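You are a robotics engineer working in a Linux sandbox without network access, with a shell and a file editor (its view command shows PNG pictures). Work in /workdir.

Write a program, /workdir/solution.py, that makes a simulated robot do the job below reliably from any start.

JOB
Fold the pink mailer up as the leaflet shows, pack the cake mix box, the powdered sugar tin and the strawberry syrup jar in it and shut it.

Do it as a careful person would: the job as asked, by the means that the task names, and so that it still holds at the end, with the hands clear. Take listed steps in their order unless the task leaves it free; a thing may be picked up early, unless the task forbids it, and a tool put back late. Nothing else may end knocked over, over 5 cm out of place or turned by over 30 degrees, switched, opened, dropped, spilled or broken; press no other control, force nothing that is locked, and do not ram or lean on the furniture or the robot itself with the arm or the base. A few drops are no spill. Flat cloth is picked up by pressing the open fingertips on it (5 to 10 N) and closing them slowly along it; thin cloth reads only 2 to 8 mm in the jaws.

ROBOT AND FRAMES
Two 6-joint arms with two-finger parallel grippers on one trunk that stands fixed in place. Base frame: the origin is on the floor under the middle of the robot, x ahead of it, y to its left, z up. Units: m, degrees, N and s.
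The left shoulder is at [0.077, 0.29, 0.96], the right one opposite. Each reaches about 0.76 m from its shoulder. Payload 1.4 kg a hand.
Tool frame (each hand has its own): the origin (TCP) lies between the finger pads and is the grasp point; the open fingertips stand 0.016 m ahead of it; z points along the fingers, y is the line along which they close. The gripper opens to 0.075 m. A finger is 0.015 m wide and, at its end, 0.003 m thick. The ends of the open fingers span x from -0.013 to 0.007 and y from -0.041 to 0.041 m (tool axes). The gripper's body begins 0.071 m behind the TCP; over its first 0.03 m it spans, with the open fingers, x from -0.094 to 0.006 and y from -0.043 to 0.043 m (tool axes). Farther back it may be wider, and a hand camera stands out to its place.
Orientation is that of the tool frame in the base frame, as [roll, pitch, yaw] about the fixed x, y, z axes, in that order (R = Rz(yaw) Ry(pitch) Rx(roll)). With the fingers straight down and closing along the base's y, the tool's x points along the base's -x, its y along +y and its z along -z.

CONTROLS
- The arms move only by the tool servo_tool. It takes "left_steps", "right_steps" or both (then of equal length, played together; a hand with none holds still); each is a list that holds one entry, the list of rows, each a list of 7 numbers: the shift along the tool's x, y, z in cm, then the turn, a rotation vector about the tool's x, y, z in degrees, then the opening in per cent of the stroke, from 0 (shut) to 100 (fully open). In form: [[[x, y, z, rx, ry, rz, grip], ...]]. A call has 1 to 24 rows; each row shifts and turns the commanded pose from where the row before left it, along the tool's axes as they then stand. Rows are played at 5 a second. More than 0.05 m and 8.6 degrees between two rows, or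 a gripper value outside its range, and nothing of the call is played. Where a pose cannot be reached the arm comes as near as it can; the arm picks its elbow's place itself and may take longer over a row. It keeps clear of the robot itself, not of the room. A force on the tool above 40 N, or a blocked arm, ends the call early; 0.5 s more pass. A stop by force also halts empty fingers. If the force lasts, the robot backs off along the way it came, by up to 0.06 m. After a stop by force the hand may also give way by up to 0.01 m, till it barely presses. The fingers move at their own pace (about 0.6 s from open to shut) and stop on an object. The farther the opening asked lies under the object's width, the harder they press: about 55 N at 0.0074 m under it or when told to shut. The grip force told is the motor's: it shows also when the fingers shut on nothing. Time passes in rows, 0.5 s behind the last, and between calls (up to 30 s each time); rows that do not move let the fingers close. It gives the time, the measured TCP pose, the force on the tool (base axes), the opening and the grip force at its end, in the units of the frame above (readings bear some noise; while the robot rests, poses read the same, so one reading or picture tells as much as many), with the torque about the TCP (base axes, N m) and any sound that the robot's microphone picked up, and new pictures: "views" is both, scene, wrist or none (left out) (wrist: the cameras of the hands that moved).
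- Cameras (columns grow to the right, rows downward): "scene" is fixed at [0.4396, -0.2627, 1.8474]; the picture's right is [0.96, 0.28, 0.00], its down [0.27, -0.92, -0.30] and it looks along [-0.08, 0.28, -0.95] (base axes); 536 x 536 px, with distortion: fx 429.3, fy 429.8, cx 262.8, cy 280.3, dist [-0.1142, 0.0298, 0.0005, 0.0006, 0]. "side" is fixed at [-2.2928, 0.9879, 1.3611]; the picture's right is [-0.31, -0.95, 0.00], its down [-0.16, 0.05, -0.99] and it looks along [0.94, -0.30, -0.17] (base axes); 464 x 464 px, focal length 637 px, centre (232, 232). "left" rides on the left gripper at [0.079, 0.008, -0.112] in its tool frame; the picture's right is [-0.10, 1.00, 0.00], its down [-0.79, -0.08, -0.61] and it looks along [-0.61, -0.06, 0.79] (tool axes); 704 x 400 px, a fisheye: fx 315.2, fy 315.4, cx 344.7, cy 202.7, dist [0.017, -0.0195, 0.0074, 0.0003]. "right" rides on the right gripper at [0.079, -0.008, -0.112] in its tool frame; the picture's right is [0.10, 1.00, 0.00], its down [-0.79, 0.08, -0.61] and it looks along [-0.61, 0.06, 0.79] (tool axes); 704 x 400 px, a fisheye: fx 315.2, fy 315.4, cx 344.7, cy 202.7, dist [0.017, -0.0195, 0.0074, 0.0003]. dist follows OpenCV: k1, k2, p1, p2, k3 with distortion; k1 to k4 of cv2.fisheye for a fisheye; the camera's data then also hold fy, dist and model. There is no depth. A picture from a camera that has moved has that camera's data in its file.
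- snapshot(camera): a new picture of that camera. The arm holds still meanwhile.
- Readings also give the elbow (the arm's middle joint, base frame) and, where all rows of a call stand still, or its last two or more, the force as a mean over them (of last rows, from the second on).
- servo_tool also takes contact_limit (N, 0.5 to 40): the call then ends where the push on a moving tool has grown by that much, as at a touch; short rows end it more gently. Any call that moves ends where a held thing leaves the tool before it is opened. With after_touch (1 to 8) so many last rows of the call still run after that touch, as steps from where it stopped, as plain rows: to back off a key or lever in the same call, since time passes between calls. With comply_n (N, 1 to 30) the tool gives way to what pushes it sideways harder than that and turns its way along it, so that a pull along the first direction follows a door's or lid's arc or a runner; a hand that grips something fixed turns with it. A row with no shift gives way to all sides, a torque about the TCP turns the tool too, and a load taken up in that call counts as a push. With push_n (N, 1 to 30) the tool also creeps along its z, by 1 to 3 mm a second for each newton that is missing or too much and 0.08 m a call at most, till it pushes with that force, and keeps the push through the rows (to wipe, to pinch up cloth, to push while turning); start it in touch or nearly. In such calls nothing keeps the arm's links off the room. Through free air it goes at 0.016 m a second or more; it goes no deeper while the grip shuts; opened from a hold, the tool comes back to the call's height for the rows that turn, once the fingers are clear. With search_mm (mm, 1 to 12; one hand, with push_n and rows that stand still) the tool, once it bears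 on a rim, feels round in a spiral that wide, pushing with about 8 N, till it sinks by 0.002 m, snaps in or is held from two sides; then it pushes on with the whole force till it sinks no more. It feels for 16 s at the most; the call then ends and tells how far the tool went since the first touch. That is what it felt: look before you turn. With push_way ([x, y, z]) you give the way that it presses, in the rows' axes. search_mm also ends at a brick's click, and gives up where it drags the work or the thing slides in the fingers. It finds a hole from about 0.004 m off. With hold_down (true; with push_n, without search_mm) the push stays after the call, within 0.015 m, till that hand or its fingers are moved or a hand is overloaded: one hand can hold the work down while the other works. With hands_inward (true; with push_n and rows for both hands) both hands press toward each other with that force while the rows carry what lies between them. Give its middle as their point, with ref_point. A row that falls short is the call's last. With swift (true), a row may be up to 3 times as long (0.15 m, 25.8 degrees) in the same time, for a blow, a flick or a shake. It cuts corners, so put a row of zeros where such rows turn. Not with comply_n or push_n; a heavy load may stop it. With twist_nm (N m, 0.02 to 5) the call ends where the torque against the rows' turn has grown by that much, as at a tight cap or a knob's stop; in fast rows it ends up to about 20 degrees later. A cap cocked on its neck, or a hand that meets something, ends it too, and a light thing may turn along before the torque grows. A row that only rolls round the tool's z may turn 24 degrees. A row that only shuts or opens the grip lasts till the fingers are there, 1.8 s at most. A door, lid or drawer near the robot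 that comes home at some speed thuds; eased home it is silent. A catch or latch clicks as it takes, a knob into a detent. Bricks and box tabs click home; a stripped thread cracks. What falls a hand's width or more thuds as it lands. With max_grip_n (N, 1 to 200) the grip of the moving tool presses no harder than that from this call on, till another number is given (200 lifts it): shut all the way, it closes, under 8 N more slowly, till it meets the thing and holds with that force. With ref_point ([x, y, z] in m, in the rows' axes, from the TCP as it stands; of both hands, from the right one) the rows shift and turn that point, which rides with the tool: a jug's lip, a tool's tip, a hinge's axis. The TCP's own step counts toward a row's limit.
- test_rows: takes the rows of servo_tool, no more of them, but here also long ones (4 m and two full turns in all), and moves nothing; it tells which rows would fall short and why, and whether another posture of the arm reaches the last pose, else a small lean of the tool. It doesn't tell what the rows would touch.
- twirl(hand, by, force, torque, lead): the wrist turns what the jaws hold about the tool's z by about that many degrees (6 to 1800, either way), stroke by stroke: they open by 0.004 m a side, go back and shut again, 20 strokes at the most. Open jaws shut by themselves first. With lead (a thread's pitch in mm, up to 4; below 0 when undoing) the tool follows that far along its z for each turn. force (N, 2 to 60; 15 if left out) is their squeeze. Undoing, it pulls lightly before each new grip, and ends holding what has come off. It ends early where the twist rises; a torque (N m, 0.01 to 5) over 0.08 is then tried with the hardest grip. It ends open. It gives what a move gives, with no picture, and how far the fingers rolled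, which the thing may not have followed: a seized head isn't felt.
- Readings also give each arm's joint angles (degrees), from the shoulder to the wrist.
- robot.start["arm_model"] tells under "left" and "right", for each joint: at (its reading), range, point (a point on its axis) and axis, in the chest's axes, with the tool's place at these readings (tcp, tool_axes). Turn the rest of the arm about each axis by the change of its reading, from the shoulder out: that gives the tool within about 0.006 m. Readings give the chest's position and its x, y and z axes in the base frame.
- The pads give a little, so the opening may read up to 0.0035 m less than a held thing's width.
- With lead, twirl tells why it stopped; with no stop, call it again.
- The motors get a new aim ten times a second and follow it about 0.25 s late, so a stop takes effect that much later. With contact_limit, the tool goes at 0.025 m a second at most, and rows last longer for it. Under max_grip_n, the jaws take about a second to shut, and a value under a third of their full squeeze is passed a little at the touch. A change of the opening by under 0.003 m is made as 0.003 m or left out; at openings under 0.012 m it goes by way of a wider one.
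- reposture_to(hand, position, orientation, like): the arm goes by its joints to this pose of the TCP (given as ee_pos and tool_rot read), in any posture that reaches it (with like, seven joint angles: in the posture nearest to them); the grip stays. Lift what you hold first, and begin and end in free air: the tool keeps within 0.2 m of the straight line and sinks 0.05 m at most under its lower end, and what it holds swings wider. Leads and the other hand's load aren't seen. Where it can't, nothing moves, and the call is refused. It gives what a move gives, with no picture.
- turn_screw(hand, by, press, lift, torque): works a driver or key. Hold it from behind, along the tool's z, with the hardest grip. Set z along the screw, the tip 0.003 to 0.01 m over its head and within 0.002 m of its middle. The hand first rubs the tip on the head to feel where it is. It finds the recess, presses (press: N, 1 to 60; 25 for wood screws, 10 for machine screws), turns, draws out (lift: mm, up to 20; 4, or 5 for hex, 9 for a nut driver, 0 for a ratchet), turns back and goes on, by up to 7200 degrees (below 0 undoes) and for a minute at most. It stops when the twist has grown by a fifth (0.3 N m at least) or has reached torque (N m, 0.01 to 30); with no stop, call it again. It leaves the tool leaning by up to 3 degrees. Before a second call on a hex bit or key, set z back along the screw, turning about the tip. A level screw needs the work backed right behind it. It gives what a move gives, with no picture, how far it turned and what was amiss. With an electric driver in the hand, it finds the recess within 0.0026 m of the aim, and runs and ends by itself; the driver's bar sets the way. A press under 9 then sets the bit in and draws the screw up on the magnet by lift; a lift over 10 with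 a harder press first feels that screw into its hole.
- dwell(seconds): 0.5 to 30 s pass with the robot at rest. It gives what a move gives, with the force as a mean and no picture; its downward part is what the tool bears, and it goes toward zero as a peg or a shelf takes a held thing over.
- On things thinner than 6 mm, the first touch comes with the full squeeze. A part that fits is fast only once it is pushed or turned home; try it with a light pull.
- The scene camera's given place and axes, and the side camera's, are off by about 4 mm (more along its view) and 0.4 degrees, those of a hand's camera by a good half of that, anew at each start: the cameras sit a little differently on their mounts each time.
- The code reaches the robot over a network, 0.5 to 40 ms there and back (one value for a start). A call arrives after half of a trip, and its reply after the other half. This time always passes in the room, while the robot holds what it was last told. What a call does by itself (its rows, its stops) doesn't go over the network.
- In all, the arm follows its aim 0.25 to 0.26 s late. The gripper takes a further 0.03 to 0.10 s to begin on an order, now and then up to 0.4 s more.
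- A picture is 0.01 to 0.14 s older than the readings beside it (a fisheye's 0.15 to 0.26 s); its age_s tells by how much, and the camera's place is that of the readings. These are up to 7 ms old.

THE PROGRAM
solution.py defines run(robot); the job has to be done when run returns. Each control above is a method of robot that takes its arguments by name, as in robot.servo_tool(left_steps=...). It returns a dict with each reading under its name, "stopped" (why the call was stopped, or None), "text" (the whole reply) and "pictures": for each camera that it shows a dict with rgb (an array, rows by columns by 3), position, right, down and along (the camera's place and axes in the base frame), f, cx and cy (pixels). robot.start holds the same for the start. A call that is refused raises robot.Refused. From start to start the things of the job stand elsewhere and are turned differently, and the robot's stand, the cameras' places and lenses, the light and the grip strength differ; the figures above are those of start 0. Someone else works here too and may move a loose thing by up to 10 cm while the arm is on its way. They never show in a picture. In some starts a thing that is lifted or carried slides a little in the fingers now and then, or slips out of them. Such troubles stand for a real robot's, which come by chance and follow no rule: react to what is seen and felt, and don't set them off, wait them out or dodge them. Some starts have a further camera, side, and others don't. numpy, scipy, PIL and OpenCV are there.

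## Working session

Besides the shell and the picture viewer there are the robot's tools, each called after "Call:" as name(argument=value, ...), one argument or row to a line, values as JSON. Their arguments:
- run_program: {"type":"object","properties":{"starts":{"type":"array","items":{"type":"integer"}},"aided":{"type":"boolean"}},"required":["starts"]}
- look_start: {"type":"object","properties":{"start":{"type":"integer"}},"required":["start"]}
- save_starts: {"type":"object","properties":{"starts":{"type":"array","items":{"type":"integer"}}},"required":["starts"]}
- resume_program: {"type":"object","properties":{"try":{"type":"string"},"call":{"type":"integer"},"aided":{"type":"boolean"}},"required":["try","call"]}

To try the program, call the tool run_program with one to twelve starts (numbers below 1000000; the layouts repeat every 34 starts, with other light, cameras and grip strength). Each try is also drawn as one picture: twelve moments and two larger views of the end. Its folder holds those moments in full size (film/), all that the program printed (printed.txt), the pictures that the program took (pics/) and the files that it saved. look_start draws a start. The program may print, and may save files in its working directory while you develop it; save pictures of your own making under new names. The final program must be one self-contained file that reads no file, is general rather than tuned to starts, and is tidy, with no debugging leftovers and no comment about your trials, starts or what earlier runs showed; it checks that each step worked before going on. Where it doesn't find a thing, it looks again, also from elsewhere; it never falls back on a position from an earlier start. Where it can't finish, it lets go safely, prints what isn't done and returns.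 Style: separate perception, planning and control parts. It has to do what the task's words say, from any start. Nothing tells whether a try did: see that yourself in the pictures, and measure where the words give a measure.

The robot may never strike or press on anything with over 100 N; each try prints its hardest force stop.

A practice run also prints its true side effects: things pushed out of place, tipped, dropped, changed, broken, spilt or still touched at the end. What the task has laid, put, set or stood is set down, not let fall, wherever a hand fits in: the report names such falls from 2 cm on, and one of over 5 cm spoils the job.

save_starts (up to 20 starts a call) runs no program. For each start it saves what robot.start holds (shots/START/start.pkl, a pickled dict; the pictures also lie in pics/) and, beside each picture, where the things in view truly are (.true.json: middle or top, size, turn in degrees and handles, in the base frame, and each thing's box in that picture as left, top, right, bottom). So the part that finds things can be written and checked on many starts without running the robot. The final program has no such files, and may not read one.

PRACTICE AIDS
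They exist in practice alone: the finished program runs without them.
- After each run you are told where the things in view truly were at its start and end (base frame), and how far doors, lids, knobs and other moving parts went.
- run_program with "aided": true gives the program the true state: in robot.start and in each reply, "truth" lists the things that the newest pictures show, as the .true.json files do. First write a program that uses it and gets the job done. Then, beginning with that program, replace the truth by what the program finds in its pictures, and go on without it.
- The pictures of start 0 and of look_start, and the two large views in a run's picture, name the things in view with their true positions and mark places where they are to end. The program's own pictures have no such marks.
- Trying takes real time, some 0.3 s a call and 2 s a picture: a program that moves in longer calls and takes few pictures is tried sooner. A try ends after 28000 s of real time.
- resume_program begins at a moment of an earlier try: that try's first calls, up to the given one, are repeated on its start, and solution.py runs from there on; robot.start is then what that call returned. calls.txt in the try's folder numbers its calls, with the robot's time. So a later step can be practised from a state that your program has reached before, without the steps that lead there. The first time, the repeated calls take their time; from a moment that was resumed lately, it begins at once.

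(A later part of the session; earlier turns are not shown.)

Call:
run_program(
  starts=[9,23,24,0,15,30],
  aided=true,
)

```text
start 9: the program ran to its end; ended at 27 s after 16 calls; force stops 0; side effects: none; picture: runs/077_start9/film.png
truly, at the start (base frame, m): pink mailer middle [0.295, 0.187, 0.741], turned -71.0 degrees; cake mix box middle [0.608, -0.085, 0.766], turned 146.0 degrees; pink mailer inside top [0.299, 0.188, 0.743], turned -71.0 degrees; powdered sugar tin middle [0.674, -0.022, 0.766], turned 131.0 degrees; strawberry syrup jar middle [0.7, 0.062, 0.773], turned 143.0 degrees; pink mailer back wall middle [0.392, 0.22, 0.741], turned to -0.0 degrees (shut 90.0, open 0.0); pink mailer left outer wall middle [0.248, 0.324, 0.741], turned to 0.0 degrees (shut 90.0, open 0.0); pink mailer left back ear middle [0.347, 0.347, 0.741], turned to 0.0 degrees (shut 90.0, open 0.0); pink mailer front wall middle [0.198, 0.153, 0.741], turned to 0.0 degrees (shut 90.0, open 0.0); pink mailer left wall top middle [0.235, 0.361, 0.741], turned to 0.0 degrees (shut 90.0, open 0.0); pink mailer lid middle [0.488, 0.253, 0.741], turned to 0.0 degrees (shut 90.0, open 0.0); pink mailer left front ear middle [0.155, 0.281, 0.741], turned to -0.0 degrees (shut 90.0, open 0.0); pink mailer right back ear middle [0.435, 0.092, 0.741], turned to 0.0 degrees (shut 90.0, open 0.0); pink mailer right outer wall middle [0.342, 0.05, 0.741], turned to 0.0 degrees (shut 90.0, open 0.0); pink mailer left lid wing middle [0.448, 0.371, 0.741], turned to 0.0 degrees (shut 90.0, open 0.0); pink mailer left inner wall middle [0.222, 0.399, 0.741], turned to 0.0 degrees (shut 90.0, open 0.0)
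truly, at the end (base frame, m): pink mailer middle [0.295, 0.187, 0.741], turned -71.0 degrees; cake mix box middle [0.608, -0.085, 0.766], turned 146.0 degrees; pink mailer inside top [0.299, 0.188, 0.743], turned -71.0 degrees; powdered sugar tin middle [0.674, -0.022, 0.766], turned 131.0 degrees; strawberry syrup jar middle [0.7, 0.062, 0.773], turned 143.0 degrees; pink mailer left inner wall middle [0.222, 0.399, 0.741], turned to 0.0 degrees (shut 90.0, open 0.0); pink mailer left wall top middle [0.235, 0.361, 0.741], turned to 0.0 degrees (shut 90.0, open 0.0); pink mailer left outer wall middle [0.248, 0.324, 0.741], turned to 0.0 degrees (shut 90.0, open 0.0); pink mailer left back ear middle [0.347, 0.347, 0.741], turned to 0.0 degrees (shut 90.0, open 0.0); pink mailer left front ear middle [0.155, 0.281, 0.741], turned to -0.0 degrees (shut 90.0, open 0.0); pink mailer left lid wing middle [0.448, 0.371, 0.741], turned to 0.0 degrees (shut 90.0, open 0.0); pink mailer back wall middle [0.392, 0.22, 0.741], turned to -0.0 degrees (shut 90.0, open 0.0); pink mailer front wall middle [0.198, 0.153, 0.741], turned to 0.0 degrees (shut 90.0, open 0.0); pink mailer lid middle [0.488, 0.253, 0.741], turned to 0.0 degrees (shut 90.0, open 0.0); mailer leaflet middle [0.595, 0.518, 0.873], turned -39.0 degrees; pink mailer tuck flap middle [0.581, 0.285, 0.741], turned to -0.0 degrees (shut 90.0, open 0.0)
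truly, parts that move: pink mailer back wall turns from 90 (shut) to 0 (open) degrees: -0 at the start, -0 to -0 on the way, -0 at the end; pink mailer left outer wall turns from 90 (shut) to 0 (open) degrees: 0 at the start, 0 to 0 on the way, 0 at the end; pink mailer left back ear turns from 90 (shut) to 0 (open) degrees: 0 at the start, 0 to 0 on the way, 0 at the end; pink mailer front wall turns from 90 (shut) to 0 (open) degrees: 0 at the start, 0 to 0 on the way, 0 at the end; pink mailer left wall top turns from 90 (shut) to 0 (open) degrees: 0 at the start, 0 to 0 on the way, 0 at the end; pink mailer lid turns from 90 (shut) to 0 (open) degrees: 0 at the start, 0 to 0 on the way, 0 at the end; pink mailer left front ear turns from 90 (shut) to 0 (open) degrees: -0 at the start, -0 to -0 on the way, -0 at the end; pink mailer right back ear turns from 90 (shut) to 0 (open) degrees: 0 at the start, 0 to 0 on the way, 0 at the end

start 23: the program ran to its end; ended at 32 s after 22 calls; force stops 0; side effects: none; picture: runs/077_start23/film.png
truly, at the start (base frame, m): pink mailer middle [0.419, 0.13, 0.741], turned -23.0 degrees; cake mix box middle [0.644, -0.18, 0.766], turned 62.0 degrees; pink mailer inside top [0.421, 0.133, 0.743], turned -23.0 degrees; powdered sugar tin middle [0.714, -0.239, 0.766], turned 47.0 degrees; strawberry syrup jar middle [0.8, -0.256, 0.773], turned 59.0 degrees; pink mailer left front ear middle [0.255, 0.089, 0.741], turned to -0.0 degrees (shut 90.0, open 0.0); pink mailer front wall middle [0.379, 0.035, 0.741], turned to 0.0 degrees (shut 90.0, open 0.0); pink mailer left outer wall middle [0.286, 0.186, 0.741], turned to 0.0 degrees (shut 90.0, open 0.0); pink mailer left wall top middle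 [0.249, 0.202, 0.741], turned to 0.0 degrees (shut 90.0, open 0.0); pink mailer left inner wall middle [0.213, 0.217, 0.741], turned to 0.0 degrees (shut 90.0, open 0.0); pink mailer left back ear middle [0.335, 0.276, 0.741], turned to 0.0 degrees (shut 90.0, open 0.0); pink mailer back wall middle [0.46, 0.225, 0.741], turned to -0.0 degrees (shut 90.0, open 0.0); pink mailer right front ear middle [0.504, -0.017, 0.741], turned to -0.0 degrees (shut 90.0, open 0.0); pink mailer right outer wall middle [0.553, 0.073, 0.741], turned to 0.0 degrees (shut 90.0, open 0.0); pink mailer right wall top middle [0.589, 0.057, 0.741], turned to 0.0 degrees (shut 90.0, open 0.0); pink mailer right back ear middle [0.583, 0.17, 0.741], turned to 0.0 degrees (shut 90.0, open 0.0)
truly, at the end (base frame, m): pink mailer middle [0.419, 0.13, 0.741], turned -23.0 degrees; cake mix box middle [0.644, -0.18, 0.766], turned 62.0 degrees; pink mailer inside top [0.421, 0.133, 0.743], turned -23.0 degrees; powdered sugar tin middle [0.714, -0.239, 0.766], turned 47.0 degrees; strawberry syrup jar middle [0.8, -0.256, 0.773], turned 59.0 degrees; pink mailer left lid wing middle [0.385, 0.367, 0.741], turned to 0.0 degrees (shut 90.0, open 0.0); pink mailer left back ear middle [0.335, 0.276, 0.741], turned to 0.0 degrees (shut 90.0, open 0.0); pink mailer left inner wall middle [0.213, 0.217, 0.741], turned to 0.0 degrees (shut 90.0, open 0.0); pink mailer left wall top middle [0.249, 0.202, 0.741], turned to 0.0 degrees (shut 90.0, open 0.0); pink mailer left outer wall middle [0.286, 0.186, 0.741], turned to 0.0 degrees (shut 90.0, open 0.0); dish towel middle [0.165, 0.657, 0.769], its own corners [[0.289, 0.674, 0.741], [0.14, 0.629, 0.741], [0.067, 0.54, 0.747], [0.24, 0.721,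 0.786]], 16% lying open; pink mailer lid middle [0.499, 0.318, 0.741], turned to 0.0 degrees (shut 90.0, open 0.0); pink mailer back wall middle [0.46, 0.225, 0.741], turned to -0.0 degrees (shut 90.0, open 0.0); pink mailer left front ear middle [0.255, 0.089, 0.741], turned to -0.0 degrees (shut 90.0, open 0.0); pink mailer tuck flap middle [0.538, 0.408, 0.741], turned to -0.0 degrees (shut 90.0, open 0.0)
truly, parts that move: pink mailer left front ear turns from 90 (shut) to 0 (open) degrees: -0 at the start, -0 to -0 on the way, -0 at the end; pink mailer front wall turns from 90 (shut) to 0 (open) degrees: 0 at the start, 0 to 0 on the way, 0 at the end; pink mailer left outer wall turns from 90 (shut) to 0 (open) degrees: 0 at the start, 0 to 0 on the way, 0 at the end; pink mailer left wall top turns from 90 (shut) to 0 (open) degrees: 0 at the start, 0 to 0 on the way, 0 at the end; pink mailer left inner wall turns from 90 (shut) to 0 (open) degrees: 0 at the start, 0 to 0 on the way, 0 at the end; pink mailer left back ear turns from 90 (shut) to 0 (open) degrees: 0 at the start, 0 to 0 on the way, 0 at the end; pink mailer back wall turns from 90 (shut) to 0 (open) degrees: -0 at the start, -0 to -0 on the way, -0 at the end; pink mailer right front ear turns from 90 (shut) to 0 (open) degrees: -0 at the start, -0 to -0 on the way, -0 at the end

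start 24: the program ran to its end; ended at 668 s after 431 calls; force stops 1, the hardest at 44 N; side effects: none; picture: runs/077_start24/film.png
truly, at the start (base frame, m): pink mailer middle [0.32, 0.041, 0.741], turned -39.0 degrees; cake mix box middle [0.758, -0.232, 0.766], turned -103.0 degrees; pink mailer inside top [0.322, 0.044, 0.743], turned -39.0 degrees; powdered sugar tin middle [0.676, -0.193, 0.766], turned -118.0 degrees; strawberry syrup jar middle [0.588, -0.2, 0.773], turned -106.0 degrees; pink mailer front wall middle [0.255, -0.039, 0.741], turned to 0.0 degrees (shut 90.0, open 0.0); pink mailer left outer wall middle [0.207, 0.132, 0.741], turned to 0.0 degrees (shut 90.0, open 0.0); pink mailer left front ear middle [0.151, 0.047, 0.741], turned to -0.0 degrees (shut 90.0, open 0.0); pink mailer right front ear middle [0.361, -0.123, 0.741], turned to -0.0 degrees (shut 90.0, open 0.0); pink mailer back wall middle [0.385, 0.121, 0.741], turned to -0.0 degrees (shut 90.0, open 0.0); pink mailer left wall top middle [0.176, 0.157, 0.741], turned to 0.0 degrees (shut 90.0, open 0.0); pink mailer left back ear middle [0.279, 0.205, 0.741], turned to 0.0 degrees (shut 90.0, open 0.0); pink mailer left inner wall middle [0.146, 0.182, 0.741], turned to 0.0 degrees (shut 90.0, open 0.0); pink mailer right outer wall middle [0.432, -0.05, 0.741], turned to 0.0 degrees (shut 90.0, open 0.0); pink mailer right inner wall middle [0.494, -0.1, 0.741], turned to 0.0 degrees (shut 90.0, open 0.0); pink mailer right wall top middle [0.463, -0.075, 0.741], turned to 0.0 degrees (shut 90.0, open 0.0)
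truly, at the end (base frame, m): pink mailer middle [0.373, 0.109, 0.781], turned -94.0 degrees; cake mix box middle [0.758, -0.232, 0.766], turned -103.0 degrees; pink mailer inside top [0.377, 0.109, 0.779], turned -94.0 degrees; powdered sugar tin middle [0.676, -0.193, 0.766], turned -118.0 degrees; strawberry syrup jar middle [0.588, -0.2, 0.773], turned -106.0 degrees; pink mailer left inner wall middle [0.394, 0.33, 0.791], turned to 19.6 degrees (shut 90.0, open 0.0); pink mailer left wall top middle [0.384, 0.294, 0.781], turned to 0.1 degrees (shut 90.0, open 0.0); pink mailer left front ear middle [0.37, 0.213, 0.834], turned to 91.9 degrees (shut 90.0, open 0.0); pink mailer left outer wall middle [0.382, 0.254, 0.781], turned to 0.1 degrees (shut 90.0, open 0.0); pink mailer front wall middle [0.338, 0.111, 0.85], turned to 86.1 degrees (shut 90.0, open 0.0); pink mailer left back ear middle [0.469, 0.219, 0.77], turned to 69.9 degrees (shut 90.0, open 0.0); dish towel middle [0.094, 0.657, 0.769], its own corners [[0.218, 0.674, 0.741], [0.069, 0.629, 0.741], [-0.003, 0.54, 0.747], [0.17, 0.721, 0.786]], 16% lying open; mailer leaflet middle [0.632, 0.444, 0.873], turned -44.0 degrees; pink mailer right wall top middle [0.397, -0.05, 0.828], turned to 31.3 degrees (shut 90.0, open 0.0); pink mailer right inner wall middle [0.41, -0.019, 0.843], turned to 73.6 degrees (shut 90.0, open 0.0); pink mailer right front ear middle [0.356, 0.004, 0.833], turned to 88.5 degrees (shut 90.0, open 0.0)
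truly, parts that move: pink mailer front wall turns from 90 (shut) to 0 (open) degrees: 0 at the start, 0 to 151.1 on the way, 86.1 at the end; pink mailer left outer wall turns from 90 (shut) to 0 (open) degrees: 0 at the start, 0 to 1.5 on the way, 0.1 at the end; pink mailer left front ear turns from 90 (shut) to 0 (open) degrees: -0 at the start, -34.6 to 172 on the way, 91.9 at the end; pink mailer right front ear turns from 90 (shut) to 0 (open) degrees: -0 at the start, -34.6 to 167.9 on the way, 88.5 at the end; pink mailer back wall turns from 90 (shut) to 0 (open) degrees: -0 at the start, -0 to 91.8 on the way, 36 at the end; pink mailer left wall top turns from 90 (shut) to 0 (open) degrees: 0 at the start, -0.4 to 0.3 on the way, 0.1 at the end; pink mailer left back ear turns from 90 (shut) to 0 (open) degrees: 0 at the start, 0 to 167.8 on the way, 69.9 at the end; pink mailer left inner wall turns from 90 (shut) to 0 (open) degrees: 0 at the start, 0 to 49.3 on the way, 19.6 at the end

start 0: the program ran to its end; ended at 20 s after 13 calls; force stops 0; side effects: none; picture: runs/077_start0/film.png
truly, at the start (base frame, m): pink mailer middle [0.259, 0.184, 0.741], turned -20.0 degrees; cake mix box middle [0.602, -0.23, 0.766], turned -155.0 degrees; pink mailer inside top [0.26, 0.188, 0.743], turned -20.0 degrees; powdered sugar tin middle [0.583, -0.141, 0.766], turned -170.0 degrees; strawberry syrup jar middle [0.524, -0.075, 0.773], turned -158.0 degrees; pink mailer right outer wall middle [0.395, 0.134, 0.741], turned to 0.0 degrees (shut 90.0, open 0.0); pink mailer front wall middle [0.224, 0.088, 0.741], turned to 0.0 degrees (shut 90.0, open 0.0); pink mailer right front ear middle [0.351, 0.042, 0.741], turned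 to -0.0 degrees (shut 90.0, open 0.0); pink mailer right wall top middle [0.433, 0.12, 0.741], turned to 0.0 degrees (shut 90.0, open 0.0); pink mailer back wall middle [0.295, 0.281, 0.741], turned to -0.0 degrees (shut 90.0, open 0.0); pink mailer right back ear middle [0.421, 0.233, 0.741], turned to 0.0 degrees (shut 90.0, open 0.0); pink mailer right inner wall middle [0.469, 0.107, 0.741], turned to 0.0 degrees (shut 90.0, open 0.0); pink mailer left outer wall middle [0.123, 0.234, 0.741], turned to 0.0 degrees (shut 90.0, open 0.0); pink mailer left front ear middle [0.097, 0.135, 0.741], turned to -0.0 degrees (shut 90.0, open 0.0); pink mailer left back ear middle [0.167, 0.326, 0.741], turned to 0.0 degrees (shut 90.0, open 0.0); pink mailer lid middle [0.329, 0.376, 0.741], turned to 0.0 degrees (shut 90.0, open 0.0)
truly, at the end (base frame, m): pink mailer middle [0.259, 0.184, 0.741], turned -20.0 degrees; cake mix box middle [0.602, -0.23, 0.766], turned -155.0 degrees; pink mailer inside top [0.26, 0.188, 0.743], turned -20.0 degrees; powdered sugar tin middle [0.583, -0.141, 0.766], turned -170.0 degrees; strawberry syrup jar middle [0.524, -0.075, 0.773], turned -158.0 degrees; pink mailer left lid wing middle [0.213, 0.42, 0.741], turned to 0.0 degrees (shut 90.0, open 0.0); pink mailer lid middle [0.329, 0.376, 0.741], turned to 0.0 degrees (shut 90.0, open 0.0); pink mailer left back ear middle [0.167, 0.326, 0.741], turned to 0.0 degrees (shut 90.0, open 0.0); pink mailer back wall middle [0.295, 0.281, 0.741], turned to -0.0 degrees (shut 90.0, open 0.0); pink mailer tuck flap middle [0.363, 0.468, 0.741], turned to -0.0 degrees (shut 90.0, open 0.0); pink mailer right lid wing middle [0.447, 0.334, 0.741], turned to 0.0 degrees (shut 90.0,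 open 0.0); pink mailer left outer wall middle [0.123, 0.234, 0.741], turned to 0.0 degrees (shut 90.0, open 0.0); pink mailer right back ear middle [0.421, 0.233, 0.741], turned to 0.0 degrees (shut 90.0, open 0.0); pink mailer left inner wall middle [0.049, 0.261, 0.741], turned to 0.0 degrees (shut 90.0, open 0.0); mailer leaflet middle [0.578, 0.512, 0.873], turned -51.0 degrees; pink mailer right outer wall middle [0.395, 0.134, 0.741], turned to 0.0 degrees (shut 90.0, open 0.0)
truly, parts that move: pink mailer right outer wall turns from 90 (shut) to 0 (open) degrees: 0 at the start, 0 to 0 on the way, 0 at the end; pink mailer front wall turns from 90 (shut) to 0 (open) degrees: 0 at the start, 0 to 0 on the way, 0 at the end; pink mailer right front ear turns from 90 (shut) to 0 (open) degrees: -0 at the start, -0 to -0 on the way, -0 at the end; pink mailer right wall top turns from 90 (shut) to 0 (open) degrees: 0 at the start, 0 to 0 on the way, 0 at the end; pink mailer back wall turns from 90 (shut) to 0 (open) degrees: -0 at the start, -0 to -0 on the way, -0 at the end; pink mailer right back ear turns from 90 (shut) to 0 (open) degrees: 0 at the start, 0 to 0 on the way, 0 at the end; pink mailer right inner wall turns from 90 (shut) to 0 (open) degrees: 0 at the start, 0 to 0 on the way, 0 at the end; pink mailer left outer wall turns from 90 (shut) to 0 (open) degrees: 0 at the start, 0 to 0 on the way, 0 at the end

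start 15: the program ran to its end; ended at 20 s after 13 calls; force stops 0; side effects: none; picture: runs/077_start15/film.png
truly, at the start (base frame, m): pink mailer middle [0.286, -0.096, 0.741], turned -125.0 degrees; cake mix box middle [0.467, -0.643, 0.766], turned -139.0 degrees; pink mailer inside top [0.289, -0.098, 0.743], turned -125.0 degrees; powdered sugar tin middle [0.423, -0.562, 0.766], turned -154.0 degrees; strawberry syrup jar middle [0.349, -0.515, 0.773], turned -142.0 degrees; pink mailer front wall middle [0.202, -0.037, 0.741], turned to 0.0 degrees (shut 90.0, open 0.0); pink mailer left front ear middle [0.28, 0.073, 0.741], turned to -0.0 degrees (shut 90.0, open 0.0); pink mailer left outer wall middle [0.369, 0.023, 0.741], turned to 0.0 degrees (shut 90.0, open 0.0); pink mailer left wall top middle [0.392, 0.056, 0.741], turned to 0.0 degrees (shut 90.0, open 0.0); pink mailer back wall middle [0.371, -0.155, 0.741], turned to -0.0 degrees (shut 90.0, open 0.0); pink mailer left back ear middle [0.447, -0.043, 0.741], turned to 0.0 degrees (shut 90.0, open 0.0); pink mailer right front ear middle [0.126, -0.148, 0.741], turned to -0.0 degrees (shut 90.0, open 0.0); pink mailer right outer wall middle [0.203, -0.215, 0.741], turned to 0.0 degrees (shut 90.0, open 0.0); pink mailer left inner wall middle [0.414, 0.088, 0.741], turned to 0.0 degrees (shut 90.0, open 0.0); pink mailer right wall top middle [0.181, -0.247, 0.741], turned to 0.0 degrees (shut 90.0, open 0.0); pink mailer right back ear middle [0.292, -0.265, 0.741], turned to 0.0 degrees (shut 90.0, open 0.0)
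truly, at the end (base frame, m): pink mailer middle [0.286, -0.096, 0.741], turned -125.0 degrees; cake mix box middle [0.467, -0.643, 0.766], turned -139.0 degrees; pink mailer inside top [0.289, -0.098, 0.743], turned -125.0 degrees; powdered sugar tin middle [0.423, -0.562, 0.766], turned -154.0 degrees; strawberry syrup jar middle [0.349, -0.515, 0.773], turned -142.0 degrees; pink mailer right back ear middle [0.292, -0.265, 0.741], turned to 0.0 degrees (shut 90.0, open 0.0); pink mailer right lid wing middle [0.383, -0.315, 0.741], turned to 0.0 degrees (shut 90.0, open 0.0); pink mailer right inner wall middle [0.158, -0.28, 0.741], turned to 0.0 degrees (shut 90.0, open 0.0); pink mailer right wall top middle [0.181, -0.247, 0.741], turned to 0.0 degrees (shut 90.0, open 0.0); pink mailer right outer wall middle [0.203, -0.215, 0.741], turned to 0.0 degrees (shut 90.0, open 0.0); small goods board middle [0.415, -0.575, 0.746], turned -142.0 degrees; pink mailer back wall middle [0.371, -0.155, 0.741], turned to -0.0 degrees (shut 90.0, open 0.0); pink mailer lid middle [0.454, -0.213, 0.741], turned to 0.0 degrees (shut 90.0, open 0.0); dish towel middle [0.531, 0.448, 0.769], its own corners [[0.631, 0.372, 0.741], [0.493, 0.446, 0.741], [0.379, 0.434, 0.747], [0.63, 0.44, 0.786]], 16% lying open; pink mailer right front ear middle [0.126, -0.148, 0.741], turned to -0.0 degrees (shut 90.0, open 0.0); pink mailer tuck flap middle [0.534, -0.269, 0.741], turned to -0.0 degrees (shut 90.0, open 0.0)
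truly, parts that move: pink mailer front wall turns from 90 (shut) to 0 (open) degrees: 0 at the start, 0 to 0 on the way, 0 at the end; pink mailer left front ear turns from 90 (shut) to 0 (open) degrees: -0 at the start, -0 to -0 on the way, -0 at the end; pink mailer left outer wall turns from 90 (shut) to 0 (open) degrees: 0 at the start, 0 to 0 on the way, 0 at the end; pink mailer left wall top turns from 90 (shut) to 0 (open) degrees: 0 at the start, 0 to 0 on the way, 0 at the end; pink mailer back wall turns from 90 (shut) to 0 (open) degrees: -0 at the start, -0 to -0 on the way, -0 at the end; pink mailer left back ear turns from 90 (shut) to 0 (open) degrees: 0 at the start, 0 to 0 on the way, 0 at the end; pink mailer right front ear turns from 90 (shut) to 0 (open) degrees: -0 at the start, -0 to -0 on the way, -0 at the end; pink mailer right outer wall turns from 90 (shut) to 0 (open) degrees: 0 at the start, 0 to 0 on the way, 0 at the end

start 30: the program ran to its end; ended at 265 s after 143 calls; force stops 0; side effects: none; picture: runs/077_start30/film.png
truly, at the start (base frame, m): pink mailer middle [0.355, 0.043, 0.741], turned -58.0 degrees; cake mix box middle [0.681, -0.319, 0.766], turned -163.0 degrees; pink mailer inside top [0.358, 0.045, 0.743], turned -58.0 degrees; powdered sugar tin middle [0.673, -0.228, 0.766], turned -178.0 degrees; strawberry syrup jar middle [0.623, -0.155, 0.773], turned -166.0 degrees; pink mailer left outer wall middle [0.279, 0.166, 0.741], turned to 0.0 degrees (shut 90.0, open 0.0); pink mailer front wall middle [0.268, -0.011, 0.741], turned to 0.0 degrees (shut 90.0, open 0.0); pink mailer back wall middle [0.443, 0.097, 0.741], turned to -0.0 degrees (shut 90.0, open 0.0); pink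 mailer left front ear middle [0.197, 0.104, 0.741], turned to -0.0 degrees (shut 90.0, open 0.0); pink mailer left wall top middle [0.257, 0.2, 0.741], turned to 0.0 degrees (shut 90.0, open 0.0); pink mailer left back ear middle [0.37, 0.211, 0.741], turned to 0.0 degrees (shut 90.0, open 0.0); pink mailer left inner wall middle [0.237, 0.233, 0.741], turned to 0.0 degrees (shut 90.0, open 0.0); pink mailer right front ear middle [0.34, -0.126, 0.741], turned to -0.0 degrees (shut 90.0, open 0.0); pink mailer right outer wall middle [0.432, -0.08, 0.741], turned to 0.0 degrees (shut 90.0, open 0.0); pink mailer lid middle [0.529, 0.151, 0.741], turned to 0.0 degrees (shut 90.0, open 0.0); pink mailer right back ear middle [0.513, -0.018, 0.741], turned to 0.0 degrees (shut 90.0, open 0.0)
truly, at the end (base frame, m): pink mailer middle [0.353, 0.05, 0.742], turned -59.0 degrees; cake mix box middle [0.681, -0.319, 0.766], turned -163.0 degrees; pink mailer inside top [0.356, 0.052, 0.743], turned -59.0 degrees; powdered sugar tin middle [0.673, -0.228, 0.766], turned -178.0 degrees; strawberry syrup jar middle [0.623, -0.155, 0.773], turned -166.0 degrees; pink mailer left inner wall middle [0.237, 0.24, 0.754], turned to 20.6 degrees (shut 90.0, open 0.0); pink mailer left wall top middle [0.257, 0.208, 0.742], turned to -0.3 degrees (shut 90.0, open 0.0); pink mailer left back ear middle [0.369, 0.219, 0.742], turned to 0.0 degrees (shut 90.0, open 0.0); pink mailer left outer wall middle [0.277, 0.174, 0.742], turned to 0.0 degrees (shut 90.0, open 0.0); pink mailer left lid wing middle [0.463, 0.264, 0.742], turned to 0.0 degrees (shut 90.0, open 0.0); dish towel middle [0.094, 0.657, 0.769], its own corners [[0.218, 0.674, 0.741], [0.069, 0.629, 0.741], [-0.003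, 0.54, 0.747], [0.17, 0.721, 0.786]], 16% lying open; pink mailer right front ear middle [0.337, -0.118, 0.742], turned to 0.2 degrees (shut 90.0, open 0.0); pink mailer left front ear middle [0.196, 0.112, 0.742], turned to 0.1 degrees (shut 90.0, open 0.0); pink mailer right inner wall middle [0.469, -0.14, 0.752], turned to 17.9 degrees (shut 90.0, open 0.0); pink mailer right wall top middle [0.449, -0.107, 0.742], turned to -0.4 degrees (shut 90.0, open 0.0); pink mailer back wall middle [0.441, 0.104, 0.742], turned to 0.0 degrees (shut 90.0, open 0.0)
truly, parts that move: pink mailer left outer wall turns from 90 (shut) to 0 (open) degrees: 0 at the start, 0 to 0.1 on the way, 0 at the end; pink mailer front wall turns from 90 (shut) to 0 (open) degrees: 0 at the start, 0 to 0 on the way, -0 at the end; pink mailer back wall turns from 90 (shut) to 0 (open) degrees: -0 at the start, -0.1 to -0 on the way, 0 at the end; pink mailer left front ear turns from 90 (shut) to 0 (open) degrees: -0 at the start, -0 to 0.1 on the way, 0.1 at the end; pink mailer left wall top turns from 90 (shut) to 0 (open) degrees: 0 at the start, -0.4 to 1 on the way, -0.3 at the end; pink mailer left back ear turns from 90 (shut) to 0 (open) degrees: 0 at the start, 0 to 0 on the way, 0 at the end; pink mailer left inner wall turns from 90 (shut) to 0 (open) degrees: 0 at the start, 0 to 49 on the way, 20.6 at the end; pink mailer right front ear turns from 90 (shut) to 0 (open) degrees: -0 at the start, -0 to 0.3 on the way, 0.2 at the end
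```

```bash
cd /workdir; for s in 9 23 0 15; do echo "#### $s"; cat runs/077_start$s/log.txt | cut -c1-200; done
```

```text
#### 9
== 0 get_bearings[] t=0 call 0 cpu 0
   001  c(-61,182,19) d(-6,-5,0) | M(295,187,-71)
   005  d(-6,1,0) | 
   007  008r:0/0 | 
   find leaflet 008r 0.79 (578,506,-40)
   find board 008r 0.74 (638,-31,52)
   find cake 008r 0.79 (599,-88,-129) d(-9,-3)
   find tin 008r 0.52 (662,-28,52) d(-12,-6)
   find jar 008r 0.57 (684,50,52) d(-16,-12)
!! 20.8  w 5: the arm would meet the robot's body; short by 0.013 m and 2.0 degrees)
!! 21.6  w 1: the arm would meet the robot's body; short by 0.014 m and 5.0 degrees)
!! 22.4  w 1: the arm would meet the robot's body; short by 0.015 m and 4.0 degrees)
Stopped: a pose could not be reached. Not done: finding the things, creasing a side, raising the front wall, folding a back ear in, folding a front ear in, raising the back wall, rolling a side in, pa
END t=27 M(295,187,-71.1) 
#### 23
== 0 get_bearings[] t=0 call 0 cpu 0
   001  c(73,130,65) d(4,1,-2) | M(419,130,-23)
   003  c(-4,-7,1) d(0,-7,-1) | 
   find leaflet 008r 0.87 (765,346,-47)
   find board 008r 0.88 (699,-229,-32)
   find cake 008r 0.83 (635,-190,152) d(-9,-10)
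   find tin 008r 0.65 (702,-249,-32) d(-12,-10)
   find jar 008r 0.37 (699,-229,-32) d(-101,27)
!! 27.4  row 14: the arm would meet the other arm; short by 0.003 m and 3.0 degrees)
!! 28.2  (row 1: the arm would meet the other arm; short by 0.003 m and 5.0 degrees)
!! 29.0  (row 1: the arm would meet the other arm; short by 0.003 m and 4.0 degrees)
Stopped: a pose could not be reached. Not done: finding the things, creasing a side, raising the front wall, folding a back ear in, folding a front ear in, raising the back wall, rolling a side in, pa
END t=32 M(419,130,-23.0) 
#### 0
== 0 get_bearings[] t=0 call 0 cpu 0
   001  c(-105,175,72) d(-14,-9,2) | M(259,184,-20)
   003  c(5,12,-1) d(-9,3,1) | 
   007  008r:0/0 | 
!! 14.6   13: the arm would meet the robot's body; short by 0.008 m and 1.0 degrees)
!! 15.4  w 1: the arm would meet the robot's body; short by 0.012 m and 3.0 degrees)
!! 16.2  w 1: the arm would meet the robot's body; short by 0.013 m and 3.0 degrees)
Stopped: a pose could not be reached. Not done: finding the things, creasing a side, raising the front wall, folding a back ear in, folding a front ear in, raising the back wall, rolling a side in, pa
END t=20 M(259,184,-20.0) 
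#### 15
== 0 get_bearings[] t=0 call 0 cpu 0
   001  c(-77,-103,-34) d(-14,-7,1) | M(286,-96,-125)
   003  d(-13,-1,0) | 
   005  005l:17/17 | 
!! 15.0   10: the arm would meet the robot's body; short by 0.008 m and 4.0 degrees)
!! 16.0  w 1: the arm would meet the robot's body; short by 0.014 m and 8.0 degrees)
!! 16.7  w 1: the arm would meet the robot's body; short by 0.013 m and 7.0 degrees)
Stopped: a pose could not be reached. Not done: finding the things, creasing a side, raising the front wall, folding a back ear in, folding a front ear in, raising the back wall, rolling a side in, pa
END t=20 M(286,-96,-124.8) 
```

```bash
cd /workdir && cat runs/077_start30/log.txt | grep -v " x(" | cut -c1-200
```

```text
== 0 get_bearings[] t=0 call 0 cpu 0
   001  c(6,43,32) d(1,0,0) | M(355,43,-58)
   003  d(-4,-4,-1) | 
   find leaflet 008r 0.87 (705,366,-41)
   find board 008r 0.91 (648,-239,-76)
   find cake 008r 0.60 (665,-312,107) d(-16,7)
   find tin 008r 0.56 (662,-236,-76) d(-11,-8)
   find jar 008r 0.70 (613,-162,-76) d(-10,-7)
   find leaflet 018r 0.87 (707,375,-42)
   find board 018r 0.92 (654,-241,-76)
   find cake 018r 0.64 (647,-319,104) d(-34,0)
   find tin 018r 0.57 (667,-234,-76) d(-6,-6)
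   find jar 018r 0.68 (617,-160,-76) d(-6,-5)
== 1 fold[('inner', 1)] t=33 call 22 cpu 12
 -22  pinch_liftR 1.00 (191,0,3) cam-90 lean(2,0)
     above  R e(0,1,-1) F(0,0,1) w75 | 
     shut  R e(-1,1,-6) F(-1,1,17) w69 | 
     top 50  R e(-1,3,-3) F(-2,-2,12) w67 | r.ri=4 r.in=45
!! 58.6 row 8 (right hand): the held thing left the tool
   020  c(-3,8,0) | M(352,51,-59) r.ri=-0 r.in=18
== 2 fold[('inner', -1)] t=65 call 37 cpu 14
 -37  pinch_liftL 0.83 (-191,0,5) cam-90 lean(-2,15)
     above  L e(-1,0,0) F(0,1,0) w75 | 
     shut  L e(-5,-1,-5) F(-1,0,17) w63 | 
     top 50  L e(-3,4,2) F(-2,2,15) w63 | l.in=49
   023  | l.in=21
== 3 fold['front'] t=93 call 53 cpu 15
 -53  pinch_liftL 1.00 (30,-71,3) cam180 lean(0,-2)
     above  L e(13,1,4) F(0,0,-2) w74 | 
     shut  L e(9,-3,-2) F(2,0,22) w62 | 
     top 16  L e(9,4,-2) F(1,1,17) w48 | 
 -68  pinch_liftL 1.00 (30,-72,3) cam180 lean(0,-2)
     above  L e(1,1,-1) F(3,0,-1) w73 | 
     shut  L e(0,-3,-2) F(0,1,24) w61 | 
     top 16  L e(1,3,-3) F(1,2,17) w44 | M(347,49,-58)
 -83  pinch_liftL 1.00 (30,-72,3) cam180 lean(0,-2)
     above  L e(0,2,-2) F(3,0,-1) w75 | 
     shut  L e(-1,-3,-2) F(0,0,24) w59 | 
     top 0  L e(-1,-3,-2) F(0,0,24) w59 | 
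 -97  pinch_liftL 1.00 (30,-71,3) cam180 lean(0,-2)
   034  ba-3 | 
     above  L e(-1,0,-3) F(2,0,0) w73 | 
     shut  L e(-2,-3,-2) F(-1,1,24) w60 | 
     top 16  L e(-2,4,-3) F(1,1,19) w44 | 
 -112  pinch_liftL 1.00 (30,-71,3) cam180 lean(0,-2)
     above  L e(-1,1,-3) F(1,0,-1) w75 | 
     shut  L e(-2,-4,-2) F(0,0,26) w58 | M(344,45,-59)
     top 0  L e(-2,-4,-2) F(0,0,26) w58 | 
   038  ba-3 | M(351,49,-58)
 -126  pinch_liftL 1.00 (30,-72,3) cam180 lean(0,-2)
   040  ba-3 | 
     above  L e(5,1,5) F(0,0,-1) w75 | 
     shut  L e(2,-5,-2) F(2,-1,23) w56 | 
     top 0  L e(2,-5,-2) F(2,-1,23) w56 | 
   041  ba-3 | 
Stopped: the front does not stay folded. Not done: raising the front wall, folding a back ear in, folding a front ear in, raising the back wall, rolling a side in, packing the goods, folding a wing, s
END t=265 M(353,50,-58.8) l.in=21 r.in=18
```

```bash
cd /workdir && cat runs/077_start24/log.txt | grep -v " x(" | grep -v lag | cut -c1-170 | tail -n +12
```

```text
   find cake 018r 0.77 (728,-237,168) d(-30,-5)
   find tin 018r 0.59 (667,-201,-16) d(-9,-8)
   find jar 018r 0.65 (574,-208,-16) d(-14,-8)
== 1 fold[('inner', 1)] t=33 call 22 cpu 13
  stand inner (325,60,-80) 
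 -22  dragRL 0.91 (140,0,3) cam-88 lean(0,0) || (-140,0,4) cam173 lean(8,20)
   019  020l:83/122 | 
   021  d(-1,-4,0) | M(325,50,-57)
  stand inner (325,60,-80) 
 -36  dragRL 1.00 (140,0,3) cam-70 lean(0,0) || (-140,0,3) cam144 lean(0,0)
   025  c(1,-1,5) | M(328,64,-75)
  stand inner (325,60,-80) 
 -52  dragRL 1.00 (140,0,3) cam-52 lean(0,0) || (-140,0,3) cam-147 lean(0,0)
   029  | M(327,67,-80)
 -67  pinch_liftR 1.00 (191,0,3) cam-90 lean(2,0)
     above  R e(1,0,-1) F(0,-1,0) w75 | 
     shut  R e(1,0,-5) F(2,-1,19) w67 | 
     top 50  R e(0,3,-2) F(-1,-1,12) w67 | r.ri=3 r.in=46
   032  | r.ri=-0 r.in=20
== 2 fold[('inner', -1)] t=116 call 81 cpu 21
 -81  pinch_liftL 1.00 (-191,0,3) cam-90 lean(-2,0)
     above  L e(-1,-4,0) F(1,0,0) w75 | 
     shut  L e(2,-6,-4) F(0,1,21) w63 | M(330,73,-81)
     top 50  L e(1,2,7) F(2,3,17) w63 | l.in=49
   035  | M(332,67,-81) l.in=20
== 3 fold['front'] t=143 call 97 cpu 22
  stand front (325,30,-60) 
 -97  dragRL 1.00 (140,0,3) cam-45 lean(0,0) || (-140,0,3) cam170 lean(0,0)
   039  c(4,7,-7) | M(333,40,-67)
  stand front (325,30,-60) 
 -113  dragRL 1.00 (140,0,3) cam-61 lean(0,0) || (-140,0,3) cam153 lean(0,0)
   041  d(-6,-4,0) | 
   043  | M(331,33,-62)
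  stand front (325,30,-60) 
 -129  dragRL 1.00 (140,0,3) cam-67 lean(0,0) || (-140,0,3) cam-163 lean(0,0)
 -141  pinch_liftL 0.96 (60,-71,3) cam180 lean(0,-2)
   049  fr+3 ba-3 | 
     above  L e(-1,2,-1) F(-3,0,0) w75 | 
     shut  L e(-4,3,-3) F(1,-2,22) w68 | 
     top 50  L e(-3,6,-1) F(-2,-1,12) w68 | fr=49
   050  ba-3 | fr=19
 -157  scoopRL 0.84 (55,-148,16) cam180 lean(0,-15) || (0,22,6) cam-113 lean(-38,13)
   052  ba-3 | 
     above  R e(-2,0,0) F(1,0,1) w44 L e(-2,1,1) F(0,0,1) w0 | 
     fold  R e(0,7,3) F(1,-4,4) w26 L e(-11,-4,-7) F(1,2,18) w0 | M(335,35,-60) fr=138 r.frea=-5 l.frea=-5
     crush 23  R e(2,-8,-13) F(-1,1,15) w26 L e(-8,-11,-5) F(-3,-1,23) w0 | fr=151 r.frea=-35 l.frea=-35
   054  c(15,8,2) ba-3 | M(349,43,-59) fr=88 r.frea=-16 l.frea=-16
== 4 fold[('back ear', 1)] t=273 call 181 cpu 36
 -181  pinch_liftR 0.79 (107,100,3) cam-90 lean(2,-12)
   056  ba-3 | 
     above  R e(1,-1,-3) F(4,0,0) w69 | 
     shut  R e(-3,-2,-10) F(1,-1,15) w54 | 
     top 40  R e(-3,3,-2) F(-2,-1,10) w54 | M(349,39,-58) r.baea=40
   057  r.baea-3 | r.baea=14
 -197  scoopRL 0.91 (178,100,7) cam-92 lean(15,-13) || (-30,80,4) cam-70 lean(-21,-6)
     above  R e(-1,-1,1) F(-5,1,0) w45 L e(2,1,2) F(0,0,1) w0 | 
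     fold  R e(1,6,-2) F(-5,-1,1) w25 L e(-2,7,-5) F(-1,1,10) w0 | r.baea=163
   061  | r.baea=86
== 5 fold[('back ear', -1)] t=322 call 212 cpu 39
 -212  pinch_liftL 0.85 (-107,100,2) cam-90 lean(-2,2)
     above  L e(0,0,0) F(2,-1,1) w66 | 
     shut  L e(0,-1,-3) F(0,1,17) w58 | M(347,44,-58)
     top 40  L e(0,2,2) F(1,-1,13) w58 | l.baea=39
   064  | l.baea=12
 -226  scoopLR 0.91 (-178,100,7) cam-92 lean(-15,17) || (30,80,4) cam-123 lean(-6,-21)
     above  L e(0,0,1) F(0,-1,-2) w44 R e(-3,1,1) F(1,0,1) w0 | 
     fold  L e(0,4,-2) F(1,-2,0) w23 R e(2,2,-7) F(0,1,13) w0 | l.baea=168
   068  | l.baea=89
== 6 fold[('front ear', 1)] t=371 call 241 cpu 42
  stand front ear (325,90,-90) 
 -241  dragRL 1.00 (140,0,3) cam-22 lean(0,0) || (-140,0,3) cam-70 lean(0,0)
   072  c(8,-6,7) | M(336,88,-83)
  stand front ear (325,90,-90) 
 -256  dragRL 1.00 (140,0,3) cam-137 lean(0,0) || (-140,0,3) cam-40 lean(0,0)
   076  | M(334,94,-88)
 -272  front_earRL 0.86 (131,-137,41) cam-119 lean(15,15) || (-45,-70,45) cam179 lean(-15,-4)
     sweep  R e(-3,-3,-1) F(-1,2,0) w0 L e(0,0,0) F(0,0,5) w2 | fr=85 r.frea=168
   080  | r.frea=89
== 7 fold[('front ear', -1)] t=457 call 289 cpu 65
 -289  front_earLR 0.88 (-139,-120,42) cam11 lean(-15,15) || (45,-70,45) cam1 lean(15,-4)
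     sweep  L e(1,-3,0) F(0,3,-1) w0 R e(-4,3,-1) F(-1,-1,11) w3 | M(339,93,-89) l.frea=172
   084  | l.frea=92
== 8 raise_back[] t=488 call 304 cpu 69
  stand crank (368,95,-95) 
 -304  dragRL 1.00 (140,0,3) cam-131 lean(0,0) || (-140,0,3) cam-33 lean(0,0)
   088  c(-16,-3,2) | M(355,97,-93)
  stand crank (368,95,-95) 
 -320  dragRL 1.00 (140,0,3) cam-129 lean(0,0) || (-140,0,3) cam-27 lean(0,0)
   092  c(-7,-1,1) | M(364,98,-94)
  stand crank (368,95,-95) 
 -334  dragRL 1.00 (140,0,3) cam-128 lean(0,0) || (-140,0,3) cam-25 lean(0,0)
   096  | M(371,98,-95)
 -348  crankL 0.31 (-105,103,44) cam-90 lean(0,12)
     gripped  L e(0,-3,-5) F(0,-3,0) w2 | 
     cranked  L e(-5,-9,-5) F(-1,-3,9) w2 | M(362,104,-94) ba=58 l.baea=66
     stop  L e(-1,-14,-10) F(-2,0,14) w3 | M(355,106,-92) ba=92 l.baea=64
   099  c(-11,2,3) l.baea+3 | ba=87
== 9 lock_side[] t=580 call 368 cpu 80
 -368  rollR 0.04 (263,0,6) cam-98 lean(35,-25)
   100  l.baea+3 | 
!! 607.2 row 7 (right hand): the held thing left the tool
     closed  R e(-4,7,6) F(1,0,5) w13 L e(-5,3,-1) F(-1,0,4) w2 | r.ri=51 r.in=123 l.baea=63
     pressed  R e(0,3,5) F(4,-4,23) w8 | r.ri=59 r.in=120 90.4/59.3/270.0
     pressed  R e(-3,-1,-4) F(-2,1,18) w13 | M(356,110,-92) r.ri=57 90.2/57.1/266.0
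     pressed  R e(-1,-5,-2) F(0,-4,23) w8 | r.ri=59 90.4/58.9/269.9
!! 624.8  w 1: the arm would meet the robot's body; short by 0.009 m and 1.0 degrees)
A move broke off: a pose could not be reached
!! 626.3 row 1 (right hand): the force on the tool passed its limit at 44 N (the readings are from after the stop)
   101  101r:128/182 r.in+71 | r.baea=86 r.ou=52 r.ri=34 r.in=79 l.baea=66
 -408  rollR -0.17 (153,0,3) cam-96 lean(35,-18)
   102  r.in+73 r.wi+3 l.wi-3 | 
A move broke off: a hand is caught on something
   103  c(-10,3,-3) r.wi+3 l.wi-3 | M(347,116,-97) l.baea=70
 -422A move broke off: the hands do not reach there
   104  l.wi-5 | 
 -424A move broke off: the hands do not reach there
   105  l.wi-7 | 
Stopped: the tabs of a side do not click in. Not done: rolling a side in, packing the goods, folding a wing, shutting the lid, putting the board back
END t=668 M(379,110,-91.3) fr=86 l.frea=92 r.frea=88 ba=36 l.baea=70 l.in=20 r.ou=49 r.in=74 r.ri=31 r.baea=86
```

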